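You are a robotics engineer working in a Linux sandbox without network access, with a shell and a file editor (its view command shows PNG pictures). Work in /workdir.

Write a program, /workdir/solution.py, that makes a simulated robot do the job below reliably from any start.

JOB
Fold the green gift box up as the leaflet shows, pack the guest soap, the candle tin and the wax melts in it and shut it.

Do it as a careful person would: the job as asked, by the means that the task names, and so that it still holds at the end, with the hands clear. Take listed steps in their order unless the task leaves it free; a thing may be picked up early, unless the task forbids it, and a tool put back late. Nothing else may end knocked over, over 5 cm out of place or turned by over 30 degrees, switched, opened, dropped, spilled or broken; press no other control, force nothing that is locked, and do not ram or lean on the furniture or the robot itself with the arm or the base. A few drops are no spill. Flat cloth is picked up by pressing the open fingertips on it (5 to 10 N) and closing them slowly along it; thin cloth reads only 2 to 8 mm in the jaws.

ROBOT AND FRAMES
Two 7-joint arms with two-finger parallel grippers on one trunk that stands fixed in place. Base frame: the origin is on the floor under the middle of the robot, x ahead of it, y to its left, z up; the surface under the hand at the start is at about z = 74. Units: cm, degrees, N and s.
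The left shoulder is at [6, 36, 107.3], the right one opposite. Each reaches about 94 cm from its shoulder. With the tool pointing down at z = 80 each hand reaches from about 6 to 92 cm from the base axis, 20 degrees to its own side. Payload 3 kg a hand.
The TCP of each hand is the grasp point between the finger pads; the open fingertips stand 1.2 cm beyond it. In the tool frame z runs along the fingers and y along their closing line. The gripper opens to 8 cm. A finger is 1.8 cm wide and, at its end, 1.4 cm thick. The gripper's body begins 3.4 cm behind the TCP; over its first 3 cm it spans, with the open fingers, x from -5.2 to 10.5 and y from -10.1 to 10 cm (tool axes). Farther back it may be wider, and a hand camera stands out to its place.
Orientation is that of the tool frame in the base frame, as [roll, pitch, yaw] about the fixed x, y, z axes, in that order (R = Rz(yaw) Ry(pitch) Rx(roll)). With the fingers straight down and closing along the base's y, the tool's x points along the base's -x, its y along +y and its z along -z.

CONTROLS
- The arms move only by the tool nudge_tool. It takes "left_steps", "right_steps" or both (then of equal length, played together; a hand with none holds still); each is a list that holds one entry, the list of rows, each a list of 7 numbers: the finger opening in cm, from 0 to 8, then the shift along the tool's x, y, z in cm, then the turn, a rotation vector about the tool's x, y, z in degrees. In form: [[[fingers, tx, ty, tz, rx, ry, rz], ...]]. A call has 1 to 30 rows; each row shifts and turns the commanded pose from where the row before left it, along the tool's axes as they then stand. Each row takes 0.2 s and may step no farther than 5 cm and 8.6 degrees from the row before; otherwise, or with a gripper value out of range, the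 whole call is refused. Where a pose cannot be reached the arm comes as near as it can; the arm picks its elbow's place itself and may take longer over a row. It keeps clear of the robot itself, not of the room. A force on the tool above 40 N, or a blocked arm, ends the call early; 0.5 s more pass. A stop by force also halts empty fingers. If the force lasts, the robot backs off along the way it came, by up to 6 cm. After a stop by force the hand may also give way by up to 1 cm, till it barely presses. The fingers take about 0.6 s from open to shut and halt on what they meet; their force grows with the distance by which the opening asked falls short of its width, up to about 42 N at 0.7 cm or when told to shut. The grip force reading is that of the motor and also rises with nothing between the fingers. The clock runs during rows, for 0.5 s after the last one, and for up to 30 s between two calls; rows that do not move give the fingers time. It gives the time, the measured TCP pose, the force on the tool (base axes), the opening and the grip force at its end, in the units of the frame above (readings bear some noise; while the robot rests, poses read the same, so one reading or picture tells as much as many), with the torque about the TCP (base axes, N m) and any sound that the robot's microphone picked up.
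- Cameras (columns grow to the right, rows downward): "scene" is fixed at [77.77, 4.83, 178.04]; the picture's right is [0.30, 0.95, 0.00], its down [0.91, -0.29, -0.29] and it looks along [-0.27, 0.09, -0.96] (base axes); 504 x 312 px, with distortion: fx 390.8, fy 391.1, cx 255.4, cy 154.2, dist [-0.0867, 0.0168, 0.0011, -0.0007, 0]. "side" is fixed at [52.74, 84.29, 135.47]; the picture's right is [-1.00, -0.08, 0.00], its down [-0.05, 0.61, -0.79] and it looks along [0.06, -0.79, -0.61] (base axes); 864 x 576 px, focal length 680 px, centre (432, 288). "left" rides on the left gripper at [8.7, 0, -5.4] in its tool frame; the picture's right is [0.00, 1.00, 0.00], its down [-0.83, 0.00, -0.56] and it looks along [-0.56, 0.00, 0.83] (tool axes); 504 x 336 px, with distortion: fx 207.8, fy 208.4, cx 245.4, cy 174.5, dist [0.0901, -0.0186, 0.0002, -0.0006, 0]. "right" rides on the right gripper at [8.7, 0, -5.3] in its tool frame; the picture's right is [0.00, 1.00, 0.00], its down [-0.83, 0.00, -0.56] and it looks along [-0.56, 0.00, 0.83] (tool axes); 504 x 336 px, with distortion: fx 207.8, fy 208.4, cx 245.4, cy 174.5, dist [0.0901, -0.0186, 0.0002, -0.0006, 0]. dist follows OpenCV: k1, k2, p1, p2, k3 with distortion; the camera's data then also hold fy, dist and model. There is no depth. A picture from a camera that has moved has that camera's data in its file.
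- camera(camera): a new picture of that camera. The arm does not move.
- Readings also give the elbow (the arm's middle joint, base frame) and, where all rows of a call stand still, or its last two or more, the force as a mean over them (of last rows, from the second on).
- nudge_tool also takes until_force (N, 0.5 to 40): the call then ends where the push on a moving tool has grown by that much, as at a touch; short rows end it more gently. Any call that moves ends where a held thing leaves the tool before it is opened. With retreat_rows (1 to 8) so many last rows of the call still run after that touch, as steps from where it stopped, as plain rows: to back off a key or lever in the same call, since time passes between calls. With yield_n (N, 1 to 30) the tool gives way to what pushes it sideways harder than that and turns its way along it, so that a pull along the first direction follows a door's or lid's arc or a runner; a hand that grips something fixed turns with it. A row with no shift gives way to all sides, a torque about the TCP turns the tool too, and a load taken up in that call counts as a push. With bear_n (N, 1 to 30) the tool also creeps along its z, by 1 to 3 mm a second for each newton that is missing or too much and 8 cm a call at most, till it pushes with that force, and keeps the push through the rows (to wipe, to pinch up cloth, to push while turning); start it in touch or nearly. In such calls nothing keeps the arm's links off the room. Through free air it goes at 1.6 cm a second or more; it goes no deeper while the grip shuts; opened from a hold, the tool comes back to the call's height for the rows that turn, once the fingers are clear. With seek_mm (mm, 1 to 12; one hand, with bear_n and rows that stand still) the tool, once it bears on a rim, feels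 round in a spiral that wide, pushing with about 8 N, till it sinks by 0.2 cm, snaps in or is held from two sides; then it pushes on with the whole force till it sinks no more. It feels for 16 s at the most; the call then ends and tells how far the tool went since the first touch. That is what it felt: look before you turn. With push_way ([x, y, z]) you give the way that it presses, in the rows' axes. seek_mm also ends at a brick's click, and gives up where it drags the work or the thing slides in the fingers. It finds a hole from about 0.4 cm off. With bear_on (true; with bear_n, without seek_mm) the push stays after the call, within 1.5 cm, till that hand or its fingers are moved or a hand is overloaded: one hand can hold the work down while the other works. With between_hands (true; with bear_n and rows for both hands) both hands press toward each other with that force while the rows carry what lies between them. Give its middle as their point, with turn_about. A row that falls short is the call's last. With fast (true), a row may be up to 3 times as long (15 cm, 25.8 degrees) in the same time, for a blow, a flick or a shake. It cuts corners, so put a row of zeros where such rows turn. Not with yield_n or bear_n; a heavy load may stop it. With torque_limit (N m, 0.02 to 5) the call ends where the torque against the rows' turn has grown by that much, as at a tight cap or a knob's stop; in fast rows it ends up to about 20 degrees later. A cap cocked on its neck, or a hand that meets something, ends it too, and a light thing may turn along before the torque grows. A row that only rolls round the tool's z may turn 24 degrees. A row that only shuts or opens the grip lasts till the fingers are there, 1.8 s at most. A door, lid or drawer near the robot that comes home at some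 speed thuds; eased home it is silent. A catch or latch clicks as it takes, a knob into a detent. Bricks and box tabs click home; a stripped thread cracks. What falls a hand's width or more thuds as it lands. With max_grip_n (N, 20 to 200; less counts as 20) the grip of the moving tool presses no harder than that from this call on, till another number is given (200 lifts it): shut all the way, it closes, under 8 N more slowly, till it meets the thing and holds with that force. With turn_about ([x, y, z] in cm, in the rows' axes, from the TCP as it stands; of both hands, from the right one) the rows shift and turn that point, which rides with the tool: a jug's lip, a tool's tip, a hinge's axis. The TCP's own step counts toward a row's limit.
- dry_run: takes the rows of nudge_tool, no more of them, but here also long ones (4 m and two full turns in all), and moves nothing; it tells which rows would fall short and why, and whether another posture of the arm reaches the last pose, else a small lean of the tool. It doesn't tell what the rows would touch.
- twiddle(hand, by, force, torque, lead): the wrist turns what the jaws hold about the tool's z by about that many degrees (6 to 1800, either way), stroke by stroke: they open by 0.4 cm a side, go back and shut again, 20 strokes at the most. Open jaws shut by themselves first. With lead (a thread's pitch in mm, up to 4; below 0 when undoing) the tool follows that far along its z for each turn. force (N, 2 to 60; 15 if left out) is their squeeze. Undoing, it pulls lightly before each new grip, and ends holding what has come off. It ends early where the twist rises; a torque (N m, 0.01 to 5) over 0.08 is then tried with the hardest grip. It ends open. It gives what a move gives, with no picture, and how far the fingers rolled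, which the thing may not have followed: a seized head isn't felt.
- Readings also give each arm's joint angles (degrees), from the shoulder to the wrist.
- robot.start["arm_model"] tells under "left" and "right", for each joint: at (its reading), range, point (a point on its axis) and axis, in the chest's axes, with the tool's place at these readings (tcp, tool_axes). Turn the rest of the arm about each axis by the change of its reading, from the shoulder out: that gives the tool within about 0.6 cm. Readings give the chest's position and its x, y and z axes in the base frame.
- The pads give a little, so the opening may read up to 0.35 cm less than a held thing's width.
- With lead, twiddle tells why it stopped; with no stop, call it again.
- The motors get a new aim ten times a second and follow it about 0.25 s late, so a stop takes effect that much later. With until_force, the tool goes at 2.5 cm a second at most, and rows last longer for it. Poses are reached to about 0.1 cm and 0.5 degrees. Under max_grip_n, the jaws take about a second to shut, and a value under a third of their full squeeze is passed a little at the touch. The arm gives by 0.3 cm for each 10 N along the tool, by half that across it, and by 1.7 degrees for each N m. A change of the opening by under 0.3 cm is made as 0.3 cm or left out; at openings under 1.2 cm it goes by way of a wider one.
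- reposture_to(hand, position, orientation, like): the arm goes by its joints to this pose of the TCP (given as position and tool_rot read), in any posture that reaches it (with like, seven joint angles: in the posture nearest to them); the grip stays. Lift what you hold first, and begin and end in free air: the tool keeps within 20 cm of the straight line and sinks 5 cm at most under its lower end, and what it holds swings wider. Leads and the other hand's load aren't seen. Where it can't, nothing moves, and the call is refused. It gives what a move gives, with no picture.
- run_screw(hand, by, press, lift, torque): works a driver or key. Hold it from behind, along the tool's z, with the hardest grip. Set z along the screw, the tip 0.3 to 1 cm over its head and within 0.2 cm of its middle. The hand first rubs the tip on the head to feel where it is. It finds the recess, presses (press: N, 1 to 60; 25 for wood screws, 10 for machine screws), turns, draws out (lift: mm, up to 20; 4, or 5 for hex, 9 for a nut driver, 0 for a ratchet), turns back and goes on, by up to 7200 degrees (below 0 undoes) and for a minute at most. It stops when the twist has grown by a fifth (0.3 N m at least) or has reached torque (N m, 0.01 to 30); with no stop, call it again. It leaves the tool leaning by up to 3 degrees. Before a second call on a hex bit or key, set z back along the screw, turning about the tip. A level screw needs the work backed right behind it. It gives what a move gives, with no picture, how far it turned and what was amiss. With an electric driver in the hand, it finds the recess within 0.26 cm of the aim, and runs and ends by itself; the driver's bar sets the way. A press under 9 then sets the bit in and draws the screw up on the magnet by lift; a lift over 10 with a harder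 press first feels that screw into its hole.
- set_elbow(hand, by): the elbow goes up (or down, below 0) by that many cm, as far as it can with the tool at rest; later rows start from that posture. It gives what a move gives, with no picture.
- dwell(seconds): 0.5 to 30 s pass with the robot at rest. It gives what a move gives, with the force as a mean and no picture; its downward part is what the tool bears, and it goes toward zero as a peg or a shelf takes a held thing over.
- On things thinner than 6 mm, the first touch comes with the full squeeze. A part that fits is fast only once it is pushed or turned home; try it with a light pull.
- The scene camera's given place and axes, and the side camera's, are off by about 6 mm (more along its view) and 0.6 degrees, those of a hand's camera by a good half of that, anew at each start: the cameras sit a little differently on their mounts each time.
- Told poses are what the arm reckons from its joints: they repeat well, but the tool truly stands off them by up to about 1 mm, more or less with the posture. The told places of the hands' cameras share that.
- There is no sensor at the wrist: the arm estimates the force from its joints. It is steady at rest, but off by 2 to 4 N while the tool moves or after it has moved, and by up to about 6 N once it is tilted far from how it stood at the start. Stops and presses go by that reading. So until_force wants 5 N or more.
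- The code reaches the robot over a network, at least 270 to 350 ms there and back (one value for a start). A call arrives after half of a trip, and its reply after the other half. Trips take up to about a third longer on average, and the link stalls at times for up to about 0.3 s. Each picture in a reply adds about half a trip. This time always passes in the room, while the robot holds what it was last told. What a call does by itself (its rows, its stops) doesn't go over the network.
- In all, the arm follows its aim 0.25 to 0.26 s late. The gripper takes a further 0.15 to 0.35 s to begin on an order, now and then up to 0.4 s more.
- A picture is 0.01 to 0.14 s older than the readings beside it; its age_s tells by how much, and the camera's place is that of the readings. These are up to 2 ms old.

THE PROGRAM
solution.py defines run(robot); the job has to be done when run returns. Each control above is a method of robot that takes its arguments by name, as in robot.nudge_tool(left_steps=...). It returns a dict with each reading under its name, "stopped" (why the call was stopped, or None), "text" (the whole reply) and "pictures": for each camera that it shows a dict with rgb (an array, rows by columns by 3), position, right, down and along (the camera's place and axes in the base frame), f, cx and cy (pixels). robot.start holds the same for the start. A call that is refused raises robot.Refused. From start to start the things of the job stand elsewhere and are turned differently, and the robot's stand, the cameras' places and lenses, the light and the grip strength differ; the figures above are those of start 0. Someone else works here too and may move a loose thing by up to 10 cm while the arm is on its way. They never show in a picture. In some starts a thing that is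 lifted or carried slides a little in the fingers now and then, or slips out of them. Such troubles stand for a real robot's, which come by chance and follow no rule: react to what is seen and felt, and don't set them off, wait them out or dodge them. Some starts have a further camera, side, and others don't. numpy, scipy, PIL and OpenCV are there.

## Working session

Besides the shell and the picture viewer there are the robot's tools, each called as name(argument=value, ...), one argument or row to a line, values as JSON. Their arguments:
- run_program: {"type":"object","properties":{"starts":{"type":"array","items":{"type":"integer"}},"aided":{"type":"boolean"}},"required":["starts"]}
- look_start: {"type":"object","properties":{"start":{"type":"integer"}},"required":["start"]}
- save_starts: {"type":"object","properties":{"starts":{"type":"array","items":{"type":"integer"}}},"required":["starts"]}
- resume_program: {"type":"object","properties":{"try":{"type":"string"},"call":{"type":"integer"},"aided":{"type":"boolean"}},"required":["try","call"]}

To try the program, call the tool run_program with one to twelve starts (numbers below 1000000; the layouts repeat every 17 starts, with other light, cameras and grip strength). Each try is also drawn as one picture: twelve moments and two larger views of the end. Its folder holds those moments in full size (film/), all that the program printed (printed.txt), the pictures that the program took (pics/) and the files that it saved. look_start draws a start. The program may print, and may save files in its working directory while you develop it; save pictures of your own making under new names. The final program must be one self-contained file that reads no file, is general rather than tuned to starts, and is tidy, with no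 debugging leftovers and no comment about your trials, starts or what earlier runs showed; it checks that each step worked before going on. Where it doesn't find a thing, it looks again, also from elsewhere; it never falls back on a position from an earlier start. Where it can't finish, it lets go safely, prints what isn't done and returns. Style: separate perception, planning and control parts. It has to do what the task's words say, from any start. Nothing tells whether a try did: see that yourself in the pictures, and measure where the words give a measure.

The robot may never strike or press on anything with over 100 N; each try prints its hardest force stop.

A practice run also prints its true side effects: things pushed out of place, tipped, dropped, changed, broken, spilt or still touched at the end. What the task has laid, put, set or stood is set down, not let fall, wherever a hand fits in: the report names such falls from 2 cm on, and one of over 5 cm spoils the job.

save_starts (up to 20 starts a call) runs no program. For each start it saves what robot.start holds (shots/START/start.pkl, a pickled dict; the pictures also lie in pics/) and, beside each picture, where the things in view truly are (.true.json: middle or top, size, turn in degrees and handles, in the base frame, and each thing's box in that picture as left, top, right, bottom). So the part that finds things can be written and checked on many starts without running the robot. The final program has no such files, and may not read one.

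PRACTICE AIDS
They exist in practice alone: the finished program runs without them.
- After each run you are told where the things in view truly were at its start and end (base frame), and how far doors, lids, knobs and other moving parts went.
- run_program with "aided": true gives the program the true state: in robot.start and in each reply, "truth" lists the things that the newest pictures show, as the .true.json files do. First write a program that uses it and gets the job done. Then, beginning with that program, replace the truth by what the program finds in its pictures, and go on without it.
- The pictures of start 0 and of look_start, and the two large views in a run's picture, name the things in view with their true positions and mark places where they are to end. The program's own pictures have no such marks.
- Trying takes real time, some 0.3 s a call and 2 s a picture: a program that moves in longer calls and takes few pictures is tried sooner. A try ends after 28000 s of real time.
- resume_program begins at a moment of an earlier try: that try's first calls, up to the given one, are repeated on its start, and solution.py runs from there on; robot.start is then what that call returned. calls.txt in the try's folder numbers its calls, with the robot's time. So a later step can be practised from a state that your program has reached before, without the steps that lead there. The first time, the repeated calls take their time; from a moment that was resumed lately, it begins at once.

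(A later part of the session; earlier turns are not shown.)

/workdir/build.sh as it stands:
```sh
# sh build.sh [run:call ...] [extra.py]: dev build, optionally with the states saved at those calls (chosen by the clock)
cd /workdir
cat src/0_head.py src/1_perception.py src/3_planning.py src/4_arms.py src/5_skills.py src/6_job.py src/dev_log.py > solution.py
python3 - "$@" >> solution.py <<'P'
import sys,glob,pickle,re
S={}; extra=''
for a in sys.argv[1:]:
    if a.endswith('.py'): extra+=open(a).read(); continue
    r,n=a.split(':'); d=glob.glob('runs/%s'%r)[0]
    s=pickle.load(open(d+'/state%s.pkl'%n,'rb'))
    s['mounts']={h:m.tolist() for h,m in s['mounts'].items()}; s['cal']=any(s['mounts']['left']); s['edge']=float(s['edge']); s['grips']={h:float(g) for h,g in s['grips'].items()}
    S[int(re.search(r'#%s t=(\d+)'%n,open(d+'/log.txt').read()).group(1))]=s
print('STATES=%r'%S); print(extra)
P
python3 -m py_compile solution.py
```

```bash
cd /workdir && cat src/0_head.py src/4_arms.py
```

```text
"""Fold the green gift box, pack the soap, the tin and the wax melts in it and shut it.

Lengths are in cm, angles in degrees, forces in N. The box's frame has its origin on the table under
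the middle of the floor panel, u across the blank (away from the robot), v toward the lid, z up.
"""
import math
import re
from collections import namedtuple
from contextlib import suppress
from functools import partial

import cv2
import numpy as np
from scipy import ndimage
from scipy.optimize import least_squares
from scipy.spatial.transform import Rotation

# ---------------------------------------------------------------------------------------------
# Geometry
# ---------------------------------------------------------------------------------------------

U, V, UP = np.eye(3)
DOWN = -UP
HANDS = {'left': 1, 'right': -1}  # the side of the box, along v, on which each hand works
TIP = 1.2                         # fingertips beyond the TCP
HALF_FINGER = 0.9                 # half a finger's width
FINGER = 1.35                     # a fingertip's thickness
OPEN = 8.0
WRIST_RANGE = (-65, 195)          # of the right hand; the left one's is its mirror image
TABLE = 74.0

Pose = namedtuple('Pose', 'p R grip')


def sin(deg):
    return math.sin(math.radians(deg))


def cos(deg):
    return math.cos(math.radians(deg))


def wrapped(angle, period=360):
    return (angle + period / 2) % period - period / 2


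def unit(v):
    v = np.asarray(v, float)
    return v / np.linalg.norm(v, axis=-1, keepdims=True)


def turn(axis, deg):
    return cv2.Rodrigues(unit(axis) * math.radians(deg))[0]


def tool_axes(z, x):
    """Orientation with the fingers along z and the camera toward x."""
    z = unit(z)
    x = unit(np.asarray(x, float) - z * np.dot(x, z))
    return np.stack([x, np.cross(z, x), z], axis=1)


def lengthwise(lean=0.0):
    """Jaws closing along v, camera toward the robot, fingers leaning toward +v."""
    return tool_axes([0, sin(lean), -cos(lean)], -U)


def crosswise(hand, lean=0.0):
    """Jaws closing along u, wrist and camera leaning out to the hand's own side."""
    side = HANDS[hand]
    return tool_axes([0, -side * sin(lean), -cos(lean)], side * V)


def wrist_angle(hand, R):
    """How far the hand is turned about the vertical, within the range of its wrist."""
    middle = -HANDS[hand] * np.mean(WRIST_RANGE)
    return middle + wrapped(math.degrees(math.atan2(-R[1, 0], -R[0, 0])) - middle)


def shifted(pose, by):
    return pose._replace(p=pose.p + by)


class Frame:
    """A level frame on the table."""

    def __init__(self, x, y, yaw):
        self.origin = np.array([x, y, TABLE], float)
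        self.yaw = float(yaw)
        self.R = turn(UP, yaw)

    def point(self, local):
        return self.origin + np.asarray(local, float) @ self.R.T

    def way(self, local):
        return np.asarray(local, float) @ self.R.T

    def local(self, point):
        return (np.asarray(point, float) - self.origin) @ self.R

    def offset(self, u, v, yaw=0.0):
        return Frame(*self.point((u, v, 0))[:2], self.yaw + yaw)

    def distance(self, other):
        return np.linalg.norm(other.origin - self.origin)

    def pose(self, at, axes, grip, tool_point=(0, 0, TIP)):
        """The pose that puts a point of the tool at a point of this frame."""
        R = self.R @ axes
        return Pose(self.point(at) - R @ np.asarray(tool_point, float), R, grip)


# ---------------------------------------------------------------------------------------------
# The things of the job
# ---------------------------------------------------------------------------------------------

CARD = 0.3
SIDE_HINGE, END_HINGE, WALL = 8.15, 8.65, 5.0
EAR_HINGE = 8.33
LID, FLAP = 16.31, 4.14
FLAP_HINGE = END_HINGE + WALL + LID
WING_HINGE, WING, WING_MIDDLE = 7.71, 4.19, 23.3

Panel = namedtuple('Panel', 'parent hinge outward corners')


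def blank_panels():
    """The convex panels of the flat blank, parents first, each with the hinge that it turns on."""

    def strip(inner, half_inner, outer, half_outer):
        return [(-half_inner, inner), (half_inner, inner), (half_outer, outer), (-half_outer, outer)]

    panels = {
        'floor': (None, (0, 0), V, strip(-END_HINGE, SIDE_HINGE, END_HINGE, SIDE_HINGE)),
        'front wall': ('floor', (0, -END_HINGE), -V, strip(-END_HINGE, SIDE_HINGE, -13.65, SIDE_HINGE)),
        'wall top': ('front wall', (0, -13.65), -V, strip(-13.65, 7.85, -14.31, 7.85)),
        'inner wall': ('wall top', (0, -14.31), -V, strip(-14.31, 7.85, -19.25, 7.6)),
        'back wall': ('floor', (0, END_HINGE), V, strip(END_HINGE, SIDE_HINGE, 13.65, SIDE_HINGE)),
        'lid': ('back wall', (0, 13.65), V, strip(13.65, WING_HINGE, FLAP_HINGE, WING_HINGE)),
        'flap': ('lid', (0, FLAP_HINGE), V, strip(FLAP_HINGE, 7.15, FLAP_HINGE + FLAP, 6.0))}
    for name, side in SIDES.items():
        def mirrored(*corners):
            return [(side * u, v) for u, v in corners]
        panels[name + ' side'] = ('floor', (side * SIDE_HINGE, 0), side * U, mirrored(
            (SIDE_HINGE, -EAR_HINGE), (13.15, -EAR_HINGE), (13.15, EAR_HINGE), (SIDE_HINGE, EAR_HINGE)))
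        for ear, tip in ((' front ear', -14.25), (' back ear', 14.0)):
            end = np.sign(tip)
            panels[name + ear] = (name + ' side', (0, end * EAR_HINGE), end * V, mirrored(
                (8.45, end * EAR_HINGE), (13.0, end * EAR_HINGE), (13.0, tip - 2 * end), (12.0, tip), (8.45, tip)))
        panels[name + ' wing'] = ('lid', (side * WING_HINGE, 0), side * U, mirrored(
            (WING_HINGE, 14.3), (9.3, 14.9), (10.8, 16.5), (11.9, 19.0), (11.9, 27.7), (WING_HINGE, 29.3)))
    return {name: Panel(parent, np.r_[hinge, 0.0], outward, np.c_[corners, np.zeros(len(corners))])
            for name, (parent, hinge, outward, corners) in panels.items()}


SIDES = {'far': 1, 'near': -1}
PANELS = blank_panels()


def both(panel):
    return [side + ' ' + panel for side in SIDES]


LOCKED_BY_TABS = ['front wall', 'inner wall', *both('side'), *both('front ear')]


class Box(Frame):
    """Where the box lies, and the angle of each hinge that has been creased (0 flat, 90 square)."""

    def __init__(self, x, y, yaw, angles=(), locked=False):
        super().__init__(x, y, yaw)
        self.angles, self.locked = dict(angles), locked

    def __getitem__(self, hinge):
        hinge = 'inner wall' if hinge == 'wall top' else hinge  # the two creases of the roll-over move alike
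        return 89.5 if self.locked and hinge in LOCKED_BY_TABS else self.angles.get(hinge, 0.0)

    def folded(self, angles):
        return Box(*self.origin[:2], self.yaw, {**self.angles, **angles}, self.locked)

    def at(self, x, y, yaw):
        return Box(x, y, yaw, self.angles, self.locked)

    def with_tabs_in(self):
        free = {hinge: angle for hinge, angle in self.angles.items() if hinge not in LOCKED_BY_TABS}
        return Box(*self.origin[:2], self.yaw, free, True)

    def surrounds(self, frame):
        return self.locked and abs(self.local(frame.origin)).max() < SIDE_HINGE

    def floor_under(self, frame):
        return CARD * self.surrounds(frame)

    def placements(self):
        """For each panel, the turn and the shift from the flat blank into the base frame."""
        placed = {None: (self.R, self.origin + CARD / 2 * UP)}
        for name, panel in PANELS.items():
            R, t = placed[panel.parent]
            fold = turn(np.cross(panel.outward, UP), self[name])
            placed[name] = (R @ fold, t + R @ (panel.hinge - fold @ panel.hinge))
        return [placed[name] for name in PANELS]


GOAL = 6.8  # half the square within the box that the wings and the flap leave free

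Kind = namedtuple('Kind', 'length width height round red contrast')  # contrast: of its rim, in warmth
ITEMS = {'guest soap': Kind(7.0, 4.6, 2.2, False, False, 0.05),
         'candle tin': Kind(5.2, 5.2, 2.2, True, False, 0.12),
         'wax melts': Kind(5.6, 3.8, 2.0, False, True, 0.3)}

LEAFLET_WIDTH, LEAFLET_DEPTH, LEAFLET_HEIGHT, LEAFLET_LEAN = 42.0, 19.3, 26.5, 27.0

RING = np.array([(cos(angle), sin(angle), 0) for angle in np.arange(5.625, 360, 11.25)])


def rim_of(kind, margin=0.0):
    """Points round an item's foot, in its own frame."""
    ring = RING if kind.round else RING / abs(RING).max(axis=1, keepdims=True)
    return ring * [kind.length / 2 + margin, kind.width / 2 + margin, 0]


def rim_normals(kind):
    return RING if kind.round else np.sign(RING) * (abs(RING) == abs(RING).max(axis=1, keepdims=True))


# ---------------------------------------------------------------------------------------------
# Control: the arms
# ---------------------------------------------------------------------------------------------

class Setback(Exception):
    """A step did not go as planned; the job looks again and repeats it."""


class OutOfReach(Setback):
    """An arm cannot follow its way in the posture that it has."""


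class Unfinished(Exception):
    """The job cannot go on."""


class Linkage:
    """One arm's joints: which posture suits a pose, and how far the arm gives under a load."""

    STIFFNESS = np.array([1550, 1550, 1550, 1550, 500, 300, 50.0])  # N m / rad

    def __init__(self, start, hand):
        model = start['arm_model'][hand]
        chest, axes = np.array(start['chest position']), np.array(start['chest axes'])
        self.hand, self.side = hand, HANDS[hand]
        self.zero, self.range = np.array(model['at']), np.array(model['range'])
        self.points = np.array(model['point']) @ axes + chest
        self.axes = np.array([unit(a) for a in np.array(model['axis']) @ axes])
        self.tcp = np.array(model['tcp']) @ axes + chest
        self.tool = (np.array(model['tool_axes']) @ axes).T

    def chain(self, joints):
        """The TCP, the tool's axes, and a point and the axis of each joint."""
        R, t, points, axes = np.eye(3), np.zeros(3), [], []
        for point, axis, angle in zip(self.points, self.axes, np.array(joints) - self.zero):
            points.append(R @ point + t)
            axes.append(R @ axis)
            joint = turn(axis, angle)
            t = t + R @ (point - joint @ point)
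            R = R @ joint
        return R @ self.tcp + t, R @ self.tool, np.array(points), np.array(axes)

    def posture(self, pose, twist=None):
        """Joint angles for a pose with the elbow up, where it is clear of the room. Unless the upper
        arm's twist is given, the elbow goes a little inward as the arm reaches down."""

        def miss(joints):
            tcp, tool, _, _ = self.chain(joints)
            wanted = np.interp(joints[1], [0, 25], [0, -28]) if twist is None else twist
            return np.r_[tcp - pose.p, 20 * (tool - pose.R).ravel(), 0.1 * (joints[2] - wanted)]

        x, y, _ = pose.p - self.points[0]
        heading = math.degrees(math.atan2(-self.side * y, x))
        seed = [heading, 15, 0, 125, 20, 45, heading + self.side * wrist_angle(self.hand, pose.R)]
        return least_squares(miss, np.clip(seed, *(self.range + [1, -1]).T), bounds=self.range.T, max_nfev=25).x

    def give(self, joints, wrench):
        """Shift (cm) and turn (rad) of the TCP under a force and a torque (N m)."""
        tcp, _, points, axes = self.chain(joints)
        jacobian = np.vstack([np.cross(axes, tcp - points).T / 100, axes.T])
        motion = jacobian @ (jacobian.T @ wrench / self.STIFFNESS)
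        return 100 * motion[:3], motion[3:]


class Arms:
    """Moves both hands through poses of the base frame and keeps their latest readings."""

    MAX_ROWS = 30

    def __init__(self, robot):
        self.robot = robot
        self.readings = robot.start
        self.linkage = {hand: Linkage(robot.start, hand) for hand in HANDS}
        self.aim = {hand: self.pose(hand) for hand in HANDS}
        self.clicks = 0

    def pose(self, hand):
        R = Rotation.from_euler('xyz', self.readings[hand + '_tool_rot'], degrees=True).as_matrix()
        return Pose(np.array(self.readings[hand + '_position']), R, min(OPEN, max(0.0, self.width(hand))))

    def where(self, hand, tool_point=(0, 0, TIP)):
        pose = self.pose(hand)
        return pose.p + pose.R @ np.asarray(tool_point, float)

    def force(self, hand):
        return np.array(self.readings[hand + '_contact_force'])

    def width(self, hand):
        return self.readings[hand + '_grip_width']

    def laden(self):
        """Whether the right hand has shut on something thicker than card."""
        return self.aim['right'].grip == 0 and self.width('right') > 1.8

    def joints(self, hand):
        return self.readings[hand + '_joint angles']

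    def loaded(self, hand, pose, loads):
        """The aim that brings the tool to a pose while it bears the loads, as (tool point, force)."""
        wrench = sum(np.r_[force, np.cross(pose.R @ np.asarray(point) / 100, force)] for point, force in loads)
        shift, twist = self.linkage[hand].give(self.joints(hand), wrench)
        return Pose(pose.p - shift, Rotation.from_rotvec(-twist).as_matrix() @ pose.R, pose.grip)

    def move(self, ways, step=4.0, swing=7.5, **options):
        """Take each hand through its poses, at most step cm and swing degrees a row; tells whether it
        stopped at a touch."""
        paths = {hand: self._path(hand, way, step, swing) for hand, way in ways.items()}
        rows, laden = max(len(path) for path in paths.values()), self.laden()
        paths = {hand: path + path[-1:] * (rows - len(path)) for hand, path in paths.items()}
        for first in range(0, rows, self.MAX_ROWS):
            stop = self._nudge({hand: path[first:first + self.MAX_ROWS] for hand, path in paths.items()}, options)
            if not stop:
                continue
            if 'until_force' in options and 'as was asked' in stop:
                return True
            if laden or 'left the tool' not in stop:
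                raise (OutOfReach if 'out of reach' in stop else Setback)(stop)
            row = min(first + int(re.search(r'row (\d+)', stop).group(1)), rows) - 1
            return self.move({hand: path[row:] for hand, path in paths.items()}, step, swing, **options)
        return False

    def roam(self, ways, **options):
        """Go through free air; an arm that runs out of reach well above the box stays where it got to."""
        try:
            self.move(ways, **options)
        except OutOfReach:
            for hand, way in ways.items():
                with suppress(OutOfReach):
                    self.move({hand: way[-1:]}, **options)
                if self.where(hand)[2] < TABLE + 9:
                    raise

    def settle(self):
        """Bring hands that stand off their aim onto it."""
        ways = {}
        for hand, aim in self.aim.items():
            pose = self.pose(hand)
            off = Rotation.from_matrix(pose.R @ aim.R.T).magnitude()
            astray = np.linalg.norm(pose.p - aim.p) > 0.15 or off > 0.012
            if astray and np.linalg.norm(self.force(hand)) < 5:
                ways[hand] = [aim]
                self._adopt(hand)
        if ways:
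            self.move(ways)

    def reach(self, ways, **options):
        self.move(ways, **options)
        self.settle()

    def swing(self, hand, pose, twist=None):
        """Go by the joints, through free air, into the usual posture for a pose."""
        try:
            self.readings = self.robot.reposture_to(
                hand=hand, position=pose.p.tolist(), like=self.linkage[hand].posture(pose, twist).tolist(),
                orientation=Rotation.from_matrix(pose.R).as_euler('xyz', degrees=True).tolist())
        except self.robot.Refused as why:
            log('REFUSED %s %s' % (hand, why))  #D
            self.move({hand: [pose]})
        self._adopt(hand)
        if self.readings['stopped']:
            raise Setback(self.readings['stopped'])

    def stand(self, ways, twists=None):
        """Go through free air, and take up each arm's usual posture at the end of its way."""
        self.roam(ways)
        for hand, (*_, goal) in ways.items():
            twist = (twists or {}).get(hand)
            if abs(self.linkage[hand].posture(goal, twist) - self.joints(hand)).max() > 15:
                self.swing(hand, goal, twist)

    def lift(self, by, *hands):
        self.move({hand: [shifted(self.aim[hand], by * UP)] for hand in hands})

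    def grip(self, hand, opening, **options):
        self.move({hand: [self.aim[hand]._replace(grip=opening)] * 4}, **options)

    def bear(self, hand, force, grip=None, keep=False):
        """Press straight down with a force; with keep, go on pressing while the other hand works."""
        aim = self.aim[hand] if grip is None else self.aim[hand]._replace(grip=grip)
        options = {'bear_on': True} if keep else {}
        self.move({hand: [aim] * 6}, bear_n=force, push_way=(aim.R.T @ DOWN).tolist(), **options)

    def touch(self, hand, depth=2.5):
        """Go down until the fingers meet something; tells whether they did."""
        return self.move({hand: [shifted(self.aim[hand], depth * DOWN)]}, step=0.25, until_force=5)

    def picture(self, camera):
        return self.robot.camera(camera=camera)['pictures'][camera]

    def _adopt(self, hand):
        self.aim[hand] = self.pose(hand)._replace(grip=self.aim[hand].grip)

    def _path(self, hand, way, step, swing):
        path, start = [], self.aim[hand]
        for goal in way:
            yaw = wrist_angle(hand, goal.R) - wrist_angle(hand, start.R)
            tilt = Rotation.from_matrix(start.R.T @ turn(UP, -yaw) @ goal.R).as_rotvec()
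            rows = max(1, math.ceil(np.linalg.norm(goal.p - start.p) / step),
                       math.ceil(np.linalg.norm(np.degrees(start.R @ tilt) + yaw * UP) / swing))
            for part in np.arange(1, rows + 1) / rows:
                R = turn(UP, yaw * part) @ start.R @ Rotation.from_rotvec(tilt * part).as_matrix()
                path.append(Pose(start.p + (goal.p - start.p) * part, R, goal.grip))
            start = goal
        return path

    def _nudge(self, paths, options):
        steps = {}
        for hand, path in paths.items():
            rows = []
            for pose in path:
                last = self.aim[hand]
                twist = Rotation.from_matrix(last.R.T @ pose.R).as_rotvec(degrees=True)
                rows.append([float(pose.grip), *(last.R.T @ (pose.p - last.p)).tolist(), *twist.tolist()])
                self.aim[hand] = pose
            steps[hand + '_steps'] = [rows]
        self.readings = self.robot.nudge_tool(**steps, **options)
        self.clicks += str(self.readings.get('heard', '')).count('click')
        short = [f'{key}: {why}' for key, why in self.readings.items() if 'out of reach' in key]
        stop = self.readings['stopped'] or ', '.join(short)
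        if stop or 'bear_n' in options:
            for hand in paths:
                self._adopt(hand)
        return stop
```

```bash
cd /workdir && cat src/1_perception.py src/3_planning.py; cat sum.sh lock.sh show.sh
```

```text
# ---------------------------------------------------------------------------------------------
# Perception: pictures
# ---------------------------------------------------------------------------------------------

class Picture:
    """A camera's picture, balanced so that the table is grey, with the camera's geometry."""

    def __init__(self, camera, data, mount=np.zeros(6)):
        self.camera, self.data = camera, data
        self.remount(mount)
        rgb = cv2.GaussianBlur(np.asarray(data['rgb'], np.float32), (0, 0), 0.8)
        if camera in HANDS:
            rgb = rgb[:int(0.72 * len(rgb))]  # the fingers fill the rest
        light = rgb.sum(axis=2)
        rgb *= 180 / np.median(rgb[light >= np.percentile(light, 70)], axis=0)
        r, g, b = cv2.split(np.log(rgb + 8))
        self.red, self.yellow = r - g, g - b
        self.warmth = np.maximum(r - b, -0.04)
        self.green = np.clip((g - r - 0.05) / 0.12, 0, 1)
        self.contrast = rgb[..., 1] - 1.3 * rgb[..., 0]

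    def remount(self, mount):
        """Correct the camera's given place by a shift and a turn, both in its own axes."""
        axes = np.array([self.data['right'], self.data['down'], self.data['along']], float)
        self.position = np.array(self.data['position']) + mount[:3] @ axes
        self.axes = cv2.Rodrigues(np.radians(mount[3:]))[0] @ axes

    def project(self, points):
        data = self.data
        x, y, z = np.moveaxis((points - self.position) @ self.axes.T, -1, 0)
        z = np.maximum(z, np.hypot(x, y) / 2 + 1e-6)
        x, y = x / z, y / z
        k1, k2, p1, p2, k3 = data.get('dist', np.zeros(5))
        r2 = x * x + y * y
        gain = 1 + r2 * (k1 + r2 * (k2 + r2 * k3))
        x, y = x * gain + 2 * p1 * x * y + p2 * (r2 + 2 * x * x), y * gain + p1 * (r2 + 2 * y * y) + 2 * p2 * x * y
        return np.stack([data['cx'] + data['f'] * x, data['cy'] + data.get('fy', data['f']) * y], axis=-1) - 0.5

    def read(self, layer, points):
        """A layer's values at a table of points; nan where they are out of view."""
        pixels = self.project(points).astype(np.float32)
        return cv2.remap(layer, pixels, None, cv2.INTER_LINEAR, borderValue=math.nan)


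def level_grid(xs, ys, z):
    return np.stack(np.broadcast_arrays(xs[:, None], ys[None, :], z), axis=-1)


def search(template, pictures, around, span, turns, step):
    """The frame near another at which a template of green and plain points fits the pictures best."""
    shifts = level_grid(*[np.arange(-span, span + step / 2, step)] * 2, 0.0).reshape(-1, 1, 3)
    best = (-math.inf, around)
    for by in turns:
        frame, score = Frame(*around.origin[:2], around.yaw + by), 0
        for picture in pictures:
            green, plain = template(frame, picture)
            score += (np.nansum(picture.read(picture.green, green + shifts), axis=1)
                      - np.nansum(picture.read(picture.green, plain + shifts), axis=1))
        top = np.argmax(score)
        if score[top] > best[0]:
            best = (score[top], Frame(*(frame.origin + shifts[top, 0])[:2], frame.yaw))
    return best


# ---------------------------------------------------------------------------------------------
# Perception: the box
# ---------------------------------------------------------------------------------------------

class Outline:
    """Points along the rims of the box's panels, and which of them a camera sees as green edges."""

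    def __init__(self, spacing):
        self.bounds, rims = [], []
        for index, panel in enumerate(PANELS.values()):
            sides = np.roll(panel.corners, -1, axis=0) - panel.corners
            normals = unit(np.cross(sides, UP))
            normals *= np.sign(normals[0] @ (panel.corners[0] - panel.corners.mean(axis=0)))
            self.bounds.append((normals, np.sum(normals * panel.corners, axis=1)))
            for corner, side, normal in zip(panel.corners, sides, normals):
                count = round(np.linalg.norm(side) / spacing)
                rims += [(index, corner + side * (k + 0.5) / count, normal) for k in range(count)]
        self.panel, self.point, self.normal = map(np.array, zip(*rims))
        beyond = self.point + 0.1 * self.normal
        self.cut = ~np.any([np.all(beyond @ normals.T < limits, axis=1) for normals, limits in self.bounds], axis=0)

    def depth(self, placements, eye, points):
        """How far before each point the line of sight meets the box; -inf where it misses."""
        nearest = np.full(len(points), -np.inf)
        for (R, t), (normals, limits) in zip(placements, self.bounds):
            start, sight = (eye - t) @ R, (points - eye) @ R
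            part = (math.copysign(CARD / 2, start[2]) - start[2]) / (sight[:, 2] + 1e-9)
            hit = (part > 0) & np.all((start + part[:, None] * sight) @ normals.T < limits + 0.05, axis=1)
            nearest[hit] = np.maximum(nearest, (1 - part) * np.linalg.norm(sight, axis=1))[hit]
        return nearest

    @staticmethod
    def placed(placements, panel, points):
        R, t = map(np.array, zip(*placements))
        return np.einsum('nij,nj->ni', R[panel], points) + t[panel]

    def edges(self, box, picture):
        """Edges in sight: their panels, places on the blank, places in the room and ways out."""
        placements, eye = box.placements(), picture.position
        R = np.array([R for R, _ in placements])[self.panel]
        face, normal = R[:, :, 2], np.einsum('nij,nj->ni', R, self.normal)
        sight = unit(self.placed(placements, self.panel, self.point) - eye)
        facing = -np.sum(face * sight, axis=1)
        flat = self.point + np.outer(np.sign(facing), CARD / 2 * UP)
        points = self.placed(placements, self.panel, flat)
        out = unit(np.cross(np.cross(face, normal), sight))
        out *= np.sign(np.sum(out * normal, axis=1))[:, None]
        inside, outside = np.split(self.depth(placements, eye, np.r_[points - 0.2 * out, points + 0.5 * out]), 2)
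        bare = self.cut & (np.sum(normal * sight, axis=1) < -0.5) & (outside < 0)
        seen = (inside > -np.inf) & (inside < 1) & (abs(facing) > 0.1) & (bare | (outside == -np.inf))
        return self.panel[seen], flat[seen], points[seen], out[seen]


FINE, COARSE = Outline(0.7), Outline(2.0)
LOW = 25  # from above, a panel that stands less steeply than this looks flat


def edge_offsets(picture, points, out, reach):
    """How far from each point the green ends: nan out of view, inf where it doesn't within reach."""
    step = 0.08
    along = step * np.arange(-round(reach / step) - 3, round(reach / step) + 4)
    line = points[:, None] + along[:, None] * out[:, None]
    contrast, green = picture.read(picture.contrast, line), picture.read(picture.green, line)
    drop = (contrast[:, :-2] - contrast[:, 2:])[:, 2:-2] * (green[:, :-6] > 0.5)
    drop *= 1 - 0.4 * (along[3:-3] / reach) ** 2
    peak = np.argmax(np.nan_to_num(drop), axis=1)
    near = abs(np.arange(drop.shape[1]) - peak[:, None]) <= 2
    weights = near * np.maximum(drop - 0.5 * drop.max(axis=1, keepdims=True), 1e-6)
    offsets = weights @ along[3:-3] / weights.sum(axis=1)
    found = (drop.max(axis=1) > 7) & (peak > 0) & (peak < drop.shape[1] - 1)
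    return np.where(np.isnan(contrast).any(axis=1), np.nan, np.where(found, offsets, np.inf))


def agreement(box, pictures, reach=0.4):
    """For each edge point in view, from 1 where the picture bears it out to 0 where it doesn't."""
    offsets = np.concatenate([edge_offsets(p, *FINE.edges(box, p)[2:], reach) for p in pictures])
    return 1 / (1 + (offsets[~np.isnan(offsets)] / reach) ** 2)


def support(box, pictures):
    return np.sum(agreement(box, pictures) - 0.35)


def find_box(box, pictures, span, turns, step):
    """The box, folded as it is, wherever it best fits the pictures."""

    def template(frame, picture):
        _, _, points, out = COARSE.edges(box.at(*frame.origin[:2], frame.yaw), picture)
        return points - step * out, points + step * out

    _, frame = search(template, pictures, box, span, turns, step)
    return box.at(*frame.origin[:2], frame.yaw)


def scan_hinge(box, pictures, hinge, likely):
    """The box with one hinge at the angle that the pictures bear out best; in doubt, near a likely one."""
    return max((box.folded({hinge: angle}) for angle in range(0, 105, 4)),
               key=lambda option: support(option, pictures) - 0.1 * abs(option[hinge] - likely))


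def fit_box(box, pictures, reaches, mounts=None):
    """Fit the box's place and hinges to the green edges; given mounts, fit the cameras' too."""
    hinges, cameras = [hinge for hinge, angle in box.angles.items() if angle >= LOW], list(mounts or ())
    guess = np.concatenate([box.origin[:2], [box.yaw], [box[hinge] for hinge in hinges], *(mounts[c] for c in cameras)])
    doubt = np.concatenate([[9, 9, 30], np.full(len(hinges), 4), np.full(6 * len(cameras), 0.15)])

    def unpack(values):
        for camera, mount in zip(cameras, values[3 + len(hinges):].reshape(-1, 6)):
            mounts[camera] = mount
            for picture in pictures:
                if picture.camera == camera:
                    picture.remount(mount)
        return box.at(*values[:3]).folded(dict(zip(hinges, values[3:])))

    def misses(values):
        placements = unpack(values).placements()
        return np.concatenate([(values - guess) / doubt] + [
            np.sum((picture.project(FINE.placed(placements, panel, flat)) - target) * across, axis=1)
            for picture, panel, flat, target, across in matches])

    values = guess
    for reach in reaches:
        box, matches = unpack(values), []
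        for picture in pictures:
            panel, flat, points, out = FINE.edges(box, picture)
            offsets = edge_offsets(picture, points, out, reach)
            found = np.isfinite(offsets)
            panel, flat, points, out = panel[found], flat[found], points[found], out[found]
            target = picture.project(points + offsets[found, None] * out)
            across = unit(picture.project(points + 0.1 * out) - picture.project(points))
            matches.append((picture, panel, flat, target, across))
        values = least_squares(misses, values, loss='soft_l1', f_scale=2 * reach, x_scale=doubt, max_nfev=6).x
    return unpack(values)


def follow_box(guesses, pictures, hinges):
    """The box that the pictures show, given guesses at it and the hinges that may have moved."""
    options = []
    for guess in guesses:
        box = fit_box(find_box(guess, pictures, 12, range(-20, 21, 5), 1.5), pictures, (1.5, 0.8))
        for hinge in hinges:
            box = scan_hinge(box, pictures, hinge, guess[hinge])
        options.append(fit_box(box, pictures, (0.6, 0.3)))
        if np.mean(agreement(options[-1], pictures)) > 0.88:
            break
    return max(options, key=lambda option: support(option, pictures))


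# ---------------------------------------------------------------------------------------------
# Perception: the table, the leaflet and the items
# ---------------------------------------------------------------------------------------------

def find_table_edge(pictures, box):
    """The x of the table's near edge, where the yellower floor begins; None if it doesn't show."""
    xs = np.arange(box.origin[0] - 40, box.origin[0], 0.5)
    grid, steps = level_grid(xs, np.arange(-40.0, 50), TABLE), 0
    for picture in pictures:
        yellow = np.where(picture.read(picture.green, grid) > 0, np.nan, picture.read(picture.yellow, grid))
        steps += np.nansum(np.clip(yellow[:-3] - yellow[3:] - 0.02, 0, 0.06) * (yellow[3:] < 0.06), axis=1)
    return xs[np.argmax(steps)] + 0.75 if steps.max() > 0.8 else None


def find_leaflet(pictures, box):
    """The middle of the leaflet's lower edge, u pointing behind it; None if it doesn't show."""
    drawings = [(v, up, 1.3) for v in (-15, -5, 5, 15) for up in (14.3, 23)] + [(v, 5, 2.4) for v in (-10, 10)]
    patch = [(across, up) for across in (-1, 0, 1) for up in (-1, 0, 1)]
    green = [(v + a * size, up + b * size) for v, up, size in drawings for a, b in patch]
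    plain = [(v + 5 * a, up + 4.4 * b) for v, up, _ in drawings for a, b in patch if a or b]
    sheet = np.array([V, U * sin(LEAFLET_LEAN) + UP * cos(LEAFLET_LEAN)])

    def template(frame, _):
        return frame.point(green @ sheet), frame.point(plain @ sheet)

    _, frame = search(template, pictures, Frame(box.origin[0] + 30, box.origin[1] + 10, 0), 27, range(-40, 41, 5), 1.5)
    score, frame = search(template, pictures, frame, 2, range(-5, 6), 0.5)
    return frame if score > 25 else None


Sighting = namedtuple('Sighting', 'score name frame')


def warm_spots(picture, table_edge):
    """The places on the table that are warmer in colour than the ground round them."""
    grid = level_grid(*(middle + np.arange(-45, 45, 0.5) for middle in picture.position[:2]), TABLE + 1.5)
    warmth = picture.read(picture.warmth, grid)
    usable = ~np.isnan(warmth) & (grid[..., 0] > table_edge + 1)
    warmth = np.where(usable, np.minimum(warmth, 0.3), 0)
    near, round_about = (cv2.GaussianBlur(warmth, (0, 0), blur) / (cv2.GaussianBlur(usable * 1.0, (0, 0), blur) + 1e-6)
                         for blur in (3.5, 8))
    rise = (near - round_about) * ndimage.binary_erosion(usable, iterations=2)
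    peaks = (rise == ndimage.maximum_filter(rise, 9)) & (rise > 0.015)
    return [Frame(x, y, 0) for x, y, _ in grid[peaks][np.argsort(-rise[peaks])[:10]]]


def find_items(picture, table_edge, box, known):
    """Where a hand's picture shows each item; it takes less to confirm a known place than to find a new one."""
    spots = warm_spots(picture, table_edge) + list(known.values())
    if box.locked:
        spots += [box.offset(u, v) for u in (-4, 0, 4) for v in (-4, 0, 4)]

    def sighting(name, spot):
        score, frame = fit_item(picture, name, spot, box.floor_under(spot))
        away = frame.distance(known[name]) if name in known else 5
        if away < 1.5:
            return Sighting(score + 0.2, name, frame if score > 0.66 else known[name])
        return Sighting(score - 0.15 * (away > 13), name, frame)

    sightings = [max((sighting(name, spot) for name in ITEMS), key=lambda s: s.score) for spot in spots]
    return {name: frame for score, name, frame in sorted(sightings, key=lambda s: s.score) if score > 0.66}


def fit_item(picture, name, frame, floor):
    """How well, and where near a frame, an item's outline follows a step from its warm colour to the ground's."""
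    kind = ITEMS[name]
    for span, step, turns in ((2.4, 0.4, range(0, 180, 10)), (0.4, 0.1, range(-6, 7, 2))):
        shifts = level_grid(*[np.arange(-span, span + step / 2, step)] * 2, floor).reshape(-1, 1, 3)
        options = []
        for by in [0] if kind.round else turns:
            turned = frame.offset(0, 0, by)
            rim, out = turned.point(rim_of(kind)), turned.way(rim_normals(kind))
            rim[:, 2] += kind.height * (np.sum((picture.position - rim) * out, axis=1) < 0)
            inside, outside = (picture.read(picture.warmth, rim + way * (0.15 + step / 2) * out + shifts) for way in (-1, 1))
            clear = ~(outside > 0.45)  # of the other items
            steps = np.nan_to_num(inside - outside) * clear
            scores = np.tanh(steps / kind.contrast).sum(axis=1) / np.maximum(clear.sum(axis=1), 0.75 * len(rim))
            merits = scores + np.minimum(steps, 0.3).mean(axis=1)
            best = np.argmax(merits)
            options.append((merits[best], scores[best], by, shifts[best, 0]))
        _, score, by, shift = max(options, key=lambda option: option[0])
        frame = Frame(*(frame.origin + shift)[:2], frame.yaw + by)
    top = frame.point([part * rim_of(kind) + (floor + kind.height) * UP for part in (0.3, 0.5, 0.7)])
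    red = np.mean(np.nan_to_num(picture.read(picture.red, top)))
    return score * ((red > 0.25) == kind.red), frame


def in_view(picture, name, frame):
    return not np.isnan(picture.read(picture.red, frame.point([rim_of(ITEMS[name], 1.5) + UP]))).any()


# ---------------------------------------------------------------------------------------------
# Planning
# ---------------------------------------------------------------------------------------------

Block = namedtuple('Block', 'frame half_u half_v height')

# Heights of the fingertips above the table.
GRASP_HEIGHT, OVER_ITEMS, OVER_WALLS, OVER_ALL = 0.9, 4.2, 7.6, 29.0

DRIFT = (1.2, 0, 6)  # the shift and turn that squeezing two staggered pairs of panels gives the blank

# Each item's u, v and turn in the box, which is filled from the back.
PACKING = {'guest soap': (2.3, 3.2, 90), 'candle tin': (-3.7, 2.5, 0), 'wax melts': (0, -3.8, 90)}


class Scene:
    """What is known of the table and the things on it."""

    def __init__(self):
        self.table_edge = self.leaflet = self.box = None
        self.items = {}

    def inside(self, name):
        return name in self.items and self.box.surrounds(self.items[name])

    def packed(self, name):
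        """Whether an item lies in the box and clear of where the wings and the flap will go."""
        return self.inside(name) and abs(self.box.local(self.items[name].point(rim_of(ITEMS[name])))).max() < GOAL + 0.7

    def move_box(self, box):
        for name in filter(self.inside, ITEMS):
            u, v, _ = self.box.local(self.items[name].origin)
            self.items[name] = box.offset(u, v, self.items[name].yaw - self.box.yaw)
        self.box = box

    def leaflet_stand(self):
        return Block(self.leaflet.offset(LEAFLET_DEPTH / 2, 0), LEAFLET_DEPTH / 2, LEAFLET_WIDTH / 2, LEAFLET_HEIGHT)

    def obstacles(self, but):
        """Everything that the right hand must miss when it handles an item."""
        box, wall, blocks = self.box, WALL + CARD, [self.leaflet_stand()]
        for name, frame in self.items.items():
            if name != but:
                kind = ITEMS[name]
                turns, half = ((0, 30, 60), 0.4) if kind.round else ((0,), 0.5)
                blocks += [Block(frame.offset(0, 0, by), half * kind.length, half * kind.width, kind.height + CARD)
                           for by in turns]
        if box.angles:
            blocks += [Block(box.offset(side * SIDE_HINGE, 0), CARD / 2, END_HINGE, wall) for side in (-1, 1)]
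            blocks += [Block(box.offset(0, side * EAR_HINGE), SIDE_HINGE, 0.45, wall) for side in (-1, 1)]
            blocks.append(Block(box.offset(0, 22), SIDE_HINGE, 7, 16))
            if not box.locked:
                blocks.append(Block(box.offset(0, -12), SIDE_HINGE, 4, 8))
        return blocks


def gap(points, blocks):
    """How near the points, taken along their last axis but one, come to any of the blocks."""
    gaps = []
    for frame, half_u, half_v, height in blocks:
        beyond = abs(frame.local(points)) - [half_u, half_v, height]
        gaps.append(np.linalg.norm(np.maximum(beyond, 0), axis=-1) + np.minimum(beyond.max(axis=-1), 0))
    return np.min(gaps, axis=(0, -1))


class Grasp(namedtuple('Grasp', 'name spot axes opening')):
    """A hold on an item from above: the jaws close across the spot's u."""

    def at(self, point, yaw=None):
        return self._replace(spot=Frame(*point[:2], self.spot.yaw if yaw is None else yaw))

    def pose(self, z, grip=0.0):
        return self.spot.pose((0, 0, z), self.axes, grip)

    def item_points(self, z=GRASP_HEIGHT):
        return self.spot.point(rim_of(ITEMS[self.name]) + (z - GRASP_HEIGHT) * UP)

    def finger_points(self, z=GRASP_HEIGHT):
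        pad = self.opening / 2
        return self._placed([(x, side * y, TIP) for side in (-1, 1) for x in (-HALF_FINGER, 0, HALF_FINGER)
                             for y in (pad, pad + FINGER + 0.1)], z)

    def body_points(self, z=GRASP_HEIGHT):
        """Points a little outside the gripper's body and its camera."""
        return self._placed([(x, y, -5) for x in (-4, 4) for y in (-11.5, -6, 6, 11.5)] + [(12, 0, -6), (-6.5, 0, -6)], z)

    def hand_points(self, z=GRASP_HEIGHT):
        return np.r_[self.finger_points(z), self.body_points(z)]

    def _placed(self, points, z):
        pose = self.pose(z)
        return pose.p + np.array(points) @ pose.R.T


def elbow_room(scene, frame):
    """How far the hands keep from the leaflet while they fold a blank that lies at a frame."""
    hands = [(np.interp(v, [20, 26], [20.5, 18]), v, 0) for v in range(-20, 35, 2)]
    return gap(frame.point(hands), [scene.leaflet_stand()])


def work_place(scene):
    """Where the blank lies well on the table and leaves the hands room, also once folding has turned it."""
    for x in np.arange(max(scene.table_edge + 16, 49), scene.table_edge + 11, -0.5):
        place = Frame(x, np.interp(x, [44, 51], [2.5, 6]), -4)
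        if min(elbow_room(scene, place), elbow_room(scene, place.offset(*DRIFT))) > 2:
            break
    return place


def lies_at(box, place, shift=2.0, twist=3.5):
    return place.distance(box) < shift and abs(wrapped(box.yaw - place.yaw)) < twist


def workable(scene):
    """Whether the hands can go on folding the blank where it lies."""
    place = work_place(scene)
    return lies_at(scene.box, place, 4.5, 14) and elbow_room(scene, scene.box) > min(0, elbow_room(scene, place) - 1.5)


def lane(box, place):
    """The ground that the blank sweeps on its way to the work place, and the fingers there."""
    blocks = [Block(place.offset(0, 7), 16, 30, 9)]
    for part in np.linspace(0, 1, 8):
        x, y, _ = box.origin + part * (place.origin - box.origin)
        blocks.append(Block(Frame(x, y, box.yaw + part * wrapped(place.yaw - box.yaw)).offset(0, 7.4), 13.2, 26.8, 9))
    return blocks


def in_the_way(scene, blocks):
    return [name for name, frame in scene.items.items() if gap(frame.point(rim_of(ITEMS[name])), blocks) < 1.5]


def lean_to_reach(frame, shoulder):
    """How far the fingers have to point outward to reach a place."""
    return np.interp(np.linalg.norm((frame.origin - shoulder)[:2]), [76, 82, 86, 90], [0, 14, 25, 38])


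def plan_grasp(scene, name, shoulder, like=90):
    """The grasp with most room round the hand, near a wrist angle, and the room that it has."""
    kind, frame, blocks = ITEMS[name], scene.items[name], scene.obstacles(name)
    lean, outward = lean_to_reach(frame, shoulder), unit((frame.origin - shoulder) * [1, 1, 0])
    options = []
    for yaw in np.arange(-180, 360, 15) if kind.round else frame.yaw + np.arange(-360, 361, 180):
        spot = Frame(*frame.origin[:2], yaw)
        way = outward @ spot.R
        for spare in (1.4, 0.9, 0.5) if WRIST_RANGE[0] <= yaw <= WRIST_RANGE[1] else ():
            grasp = Grasp(name, spot, turn(np.cross(way, UP), lean) @ lengthwise(), kind.width + 2 * spare)
            room, body = min(gap(grasp.hand_points(), blocks), spare), grasp.body_points()
            low = max(0, TABLE + 4 - body[:, 2].min()) + 4 * abs(way[1]) * sin(lean)
            wide = max(0, abs(body[:, 1]).max() - abs(shoulder[1]) - 12)
            options.append((room - 0.3 * low - 0.1 * wide - 0.002 * abs(yaw - like), room, grasp))
    _, room, grasp = max(options, key=lambda option: option[0])
    return grasp, room


def free_ground(scene, step):
    return level_grid(np.arange(scene.table_edge + 7, 73, step), np.arange(-38, -19, step), TABLE).reshape(-1, 1, 3)


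def plan_parking(scene, grasp, keep_clear):
    """The same grasp over the nearest free spot on the right hand's side of the table."""
    spots, blocks = free_ground(scene, 1.0), scene.obstacles(grasp.name)
    shifts = spots - grasp.spot.origin
    item = grasp.item_points() + shifts
    room = np.minimum(gap(item, blocks) - 2, gap(grasp.hand_points() + shifts, blocks))
    passing = np.min([gap(item - part * shifts, blocks) for part in np.arange(0.1, 1, 0.1)], axis=0)
    merit = (8 * np.minimum(room, 2.5) + 30 * np.minimum(gap(item, keep_clear), 3.5) + 6 * np.minimum(passing, 0.5)
             - np.linalg.norm(shifts[:, 0], axis=1))
    return grasp.at(spots[np.argmax(merit), 0])


def plan_packing(scene, grasp):
    """The grasp over the item's place in the box, or over the nearest with room; None without any."""
    box, blocks, (u, v, square) = scene.box, scene.obstacles(grasp.name), PACKING[grasp.name]
    spots = np.array([u, v, 0]) + level_grid(*[np.arange(-10, 10.1, 0.4)] * 2, CARD).reshape(-1, 1, 3)
    options = []
    for by in (0, 90):
        yaws = box.yaw + square + by + np.arange(-360, 361, 180)
        yaw = min(yaws[(yaws >= WRIST_RANGE[0]) & (yaws <= WRIST_RANGE[1])], key=lambda yaw: abs(yaw - grasp.spot.yaw))
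        centred = grasp.at(box.origin, yaw)._replace(opening=ITEMS[grasp.name].width + 0.9)
        item = centred.item_points() + box.way(spots)
        room = np.min([gap(item, blocks), gap(centred.hand_points() + box.way(spots), blocks),
                       GOAL + 0.3 - abs(box.local(item)).max(axis=(1, 2))], axis=0)
        merit = np.minimum(room, 0.3) - 0.01 * np.linalg.norm(spots[:, 0, :2] - [u, v], axis=1) - by / 3000
        best = np.argmax(merit)
        options.append((merit[best], room[best], centred.at(box.point(spots[best, 0]))))
    _, room, target = max(options, key=lambda option: option[0])
    return target if room > 0.1 else None


def plan_route(scene, grasp, target):
    """Poses that carry an item low, round the others, from one grasp to another and turn it where there is room."""
    box, blocks = scene.box, scene.obstacles(grasp.name)
    if box.surrounds(grasp.spot):
        return [grasp.pose(OVER_WALLS), target.pose(OVER_WALLS)]
    if box.surrounds(target.spot):
        entry = target.at(box.point((box.local(target.spot.origin)[0], -15, 0)))
        return plan_route(scene, grasp, entry) + [entry.pose(OVER_WALLS), target.pose(OVER_WALLS)]

    spots = np.r_[free_ground(scene, 3.0), [[grasp.spot.origin], [target.spot.origin]]]
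    turning = [grasp.at(grasp.spot.origin, yaw) for yaw in np.linspace(grasp.spot.yaw, target.spot.yaw, 8)]
    stages = [(hold, 1) for hold in turning] + [(end, k / 12) for end in (grasp, target) for k in range(1, 12)]

    def room(points):
        return np.min([gap(points(hold) + part * (spots - hold.spot.origin), blocks) for hold, part in stages], axis=0)

    beside, below = room(lambda hold: hold.hand_points(OVER_ITEMS)), room(Grasp.item_points)
    length = sum(np.linalg.norm(spots[:, 0] - end.spot.origin, axis=1) for end in (grasp, target))
    via = spots[np.argmax(80 * np.minimum(beside, 0.75) + 25 * np.minimum(below, 1) - length), 0]
    return [hold.pose(OVER_ITEMS) for hold in (grasp, grasp.at(via), target.at(via), target)]
# sh sum.sh run starts...: retries, stops and agreement per run
r=$1; shift
for s in "$@"; do f=runs/${r}_start$s/log.txt; echo "## $s $(grep -E '^END' $f | cut -c1-22)"; grep -E "^(== .* [1-9][0-9]? #|MOVED|SETB|ELBOW|SHORT|REFUSED|STOPPED|Trace|[A-Za-z]*Error)" $f | sed -E 's/ l\[.*#/ #/; s/\(the readings.*#/#/' | cut -c1-130 | grep -v "pack the box [12] " ; grep -E "^SEEN" $f | awk '{printf "%s ",substr($2,3)}'; echo; done
# sh lock.sh run: compact view of the lock steps
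sed -n '/== lock the front wall/,/== crease the back/p' runs/$1/log.txt | grep -E "${2:-^(over|\(|centred|tabs|seated|HEARD|STOP|==|SEEN)}" | sed -E 's/\. /,/g; s/  +/ /g; s/ l\[[^]]*\] F\[[^]]*\] g[0-9.]+//; s/ ([FN](BE|FE|w|S)|F|L|BW)=-?[0-9]+//g; s/\[ /[/g; s/\.\]/]/g; s/ \]/]/g; s/ \[[0-9.]+, ([0-9.-]+)\] -?[0-9.]+ [0-9]+ #/ y\1 #/' | cut -c1-120
# sh show.sh run_start [regex] [width]: lines of a run's log
d=/workdir/runs/$1; [ -d $d ] || d=$(ls -d /workdir/runs/$1_*)
grep -E "${2:-^(==|SEEN|ITEMS|STOP|SETB|MOVED|HEARD|OFF|SHORT|ELBOW|REFUSED|END|Trace|  |[A-Za-z]*Error)}" $d/log.txt | sed -E 's/\. /,/g; s/  +/ /g; s/\[ /[/g; s/\.\]/]/g; s/ \]/]/g; s/ ([FN](BE|FE|w))=(8[6-9]|9[0-3])//g; s/ ([FN]S|FW)=(89|90)//g; s/the commanded p.*#/#/; s/-0,/0,/g' | cut -c1-${3:-170}
```

```bash
cd /workdir && sh build.sh 097_start14:225 097_start15:258 dev/x_roll.py && sh lock.sh 097_start15 | head -70; ls runs | tail -12
```

```text
== lock the front wall 0 #258 t=531
over r[-0.05 -10.24 5.62] F[-1,-7,-1] g5.2 FW=91 IW=46 WT=16 y6.8 #267
(pressed r[-0.03 -9.6 3.82] F[-2,-2, 8] g5.4 FW=90 IW=42 WT=84 y6.8 #268
(-6.6, 4.1, 10, 3.4) r[-0.07 -8.24 3.81] F[-4,-2, 2] g3.4 FW=88 IW=37 WT=92 y6.6 #269
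(-6.2, 3.9, 0, 2.8) r[-0.06 -7.69 3.92] F[-3,-2, 0] g2.8 FW=87 IW=39 WT=91 y6.6 #270
(-5.4, 3, 0, 3.5) r[-0.04 -7.24 2.94] F[-4,-1,-0] g3.5 FW=88 IW=40 WT=95 y6.6 #271
(-5.6, 1.8, 0, 3.3) r[0.04 -7.37 1.96] F[-3,-1, 2] g3.3 FW=88 IW=49 WT=97 y6.6 #272
(-6.4, 1.4, 0, 2.4) r[0.01 -7.75 1.51] F[-2, 1, 2] g2.4 FW=89 IW=61 WT=98 y6.7 #273
(-7.2, 1.4, 0, 1.6) r[0.21 -7.76 1.51] F[-3, 4, 1] g2.2 FW=89 IW=69 WT=92 y6.5 #274
centred r[0.09 -7.78 1.53] F[-2,-4, 3] g2.0 FW=90 IW=78 WT=85 y6.4 #276
tabs 5 1.2 r[0.1 -7.78 1.53] F[-3,-4, 5] g2.0 FW=90 IW=80 WT=84 y6.4 #277
tabs 5 0.0 r[0.1 -7.87 1.53] F[-3,-5, 5] g1.9 FW=90 IW=83 WT=81 y6.5 #278
tabs 18 0.0 r[0.11 -7.87 1.53] F[-7,-6,18] g1.9 FW=90 IW=85 WT=80 y6.5 #279
tabs 18 1.2 r[0.11 -7.87 1.53] F[-7,-7,18] g1.9 FW=90 IW=86 WT=80 y6.5 #280
tabs 5 1.2 r[0.12 -7.89 1.53] F[-3,-4, 5] g1.9 FW=90 IW=86 WT=79 y6.5 #281
tabs 5 0.0 r[0.12 -7.9 1.53] F[-3,-5, 5] g1.7 FW=90 IW=94 WT=75 y6.5 #282
tabs 24 0.0 r[0.15 -7.98 1.54] F[-10, -9, 24] g1.6 FW=90 IW=95 WT=74 y6.6 #283
tabs 24 1.2 r[0.18 -8.01 0.88] F[-8,-8,24] g1.6 FW=89 IW=96 WT=75 y6.7 #284
tabs 5 1.2 r[0.17 -8.02 0.88] F[-1,-4, 6] g1.6 FW=89 IW=96 WT=74 y6.7 #285
tabs 5 0.0 r[0.19 -8.07 0.87] F[-2,-2, 4] g1.6 FW=89 IW=99 WT=73 y6.7 #286
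tabs 30 0.0 r[0.17 -8.12 0.91] F[-12, -9, 32] g1.5 FW=89 IW=99 WT=73 y6.8 #287
tabs 30 1.2 r[0.19 -8.1 0.91] F[-10, -8, 30] g1.5 FW=89 IW=99 WT=73 y6.8 #288
tabs 5 1.2 r[0.18 -8.11 0.92] F[-2,-3, 6] g1.5 FW=89 IW=100 WT=73 y6.8 #289
tabs 5 0.0 r[0.15 -8.17 0.93] F[-1,-3, 6] g1.4 FW=89 IW=103 WT=71 y6.8 #290
tabs 30 0.0 r[0.16 -8.17 0.93] F[-10,-11, 30] g1.4 FW=90 IW=103 WT=71 y6.8 #291
tabs 30 1.2 r[0.2 -8.11 0.92] F[-10, -9, 30] g1.4 FW=89 IW=102 WT=72 y6.8 #292
SEEN 0.93 [62.79 6.53] 0.8 FW=50 IW=49 err [-0.01 0.03] -0.2 IW=-9 #298
== lock the front wall 1 #298 t=621
(pressed r[-0.05 -8.36 4.37] F[-0, 2, 2] g2.9 FW=78 IW=62 WT=61 y7.1 #307
(-6.6, 4.1, 10, 3.4) r[0.05 -8.63 4.43] F[-6, 1,10] g3.5 FW=77 IW=73 WT=51 y7.1 #308
(-6.2, 3.9, 0, 2.8) r[0.05 -8.13 4.3] F[-2,-1, 7] g2.8 FW=82 IW=82 WT=49 y7.1 #309
(-5.4, 3, 0, 3.5) r[0.04 -7.68 3.22] F[-0,-3, 3] g3.5 FW=84 IW=85 WT=54 y7.1 #310
(-5.6, 1.8, 0, 3.3) r[0.01 -7.79 1.94] F[-0,-2, 1] g3.3 FW=87 IW=97 WT=57 y7.1 #311
(-6.4, 1.4, 0, 2.4) r[-0.02 -8.17 1.48] F[-1,-1, 1] g2.4 FW=89 IW=102 WT=64 y7.1 #312
(-7.2, 1.4, 0, 1.6) r[-0.01 -8.55 1.38] F[-3, 0,-2] g1.6 FW=90 IW=108 WT=69 y7.1 #313
centred r[-0.13 -8.41 1.49] F[-2,-2,-1] g0.9 FW=90 IW=104 WT=76 y6.9 #315
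HEARD click, click #316
tabs 5 1.2 r[-0.06 -8.25 0.8] F[-3,-2, 5] g1.2 FW=90 IW=98 WT=81 y6.8 #316
tabs 5 0.0 r[-0.03 -8.38 0.79] F[-3,-2, 4] g0.9 FW=90 IW=99 WT=81 y6.9 #317
tabs 18 0.0 r[-0.02 -8.38 0.79] F[-9,-5,18] g0.9 FW=90 IW=99 WT=81 y6.9 #318
tabs 18 1.2 r[-0.01 -8.24 0.71] F[-6,-4,16] g1.2 FW=90 IW=92 WT=87 y6.9 #319
seated r[0, -8.22 0.69] F[-9,-6,22] g1.6 FW=90 IW=90 WT=89 y6.9 #320
SEEN 0.91 [62.98 6.98] 0.9 LOCKED err [0.08 0.08] -0.1 #326
== crease the back wall 0 #326 t=682
095_start2
095_start4
095_start5
095_start8
096_start2
097_start10
097_start11
097_start12
097_start14
097_start15
097_start16
098_start14
```

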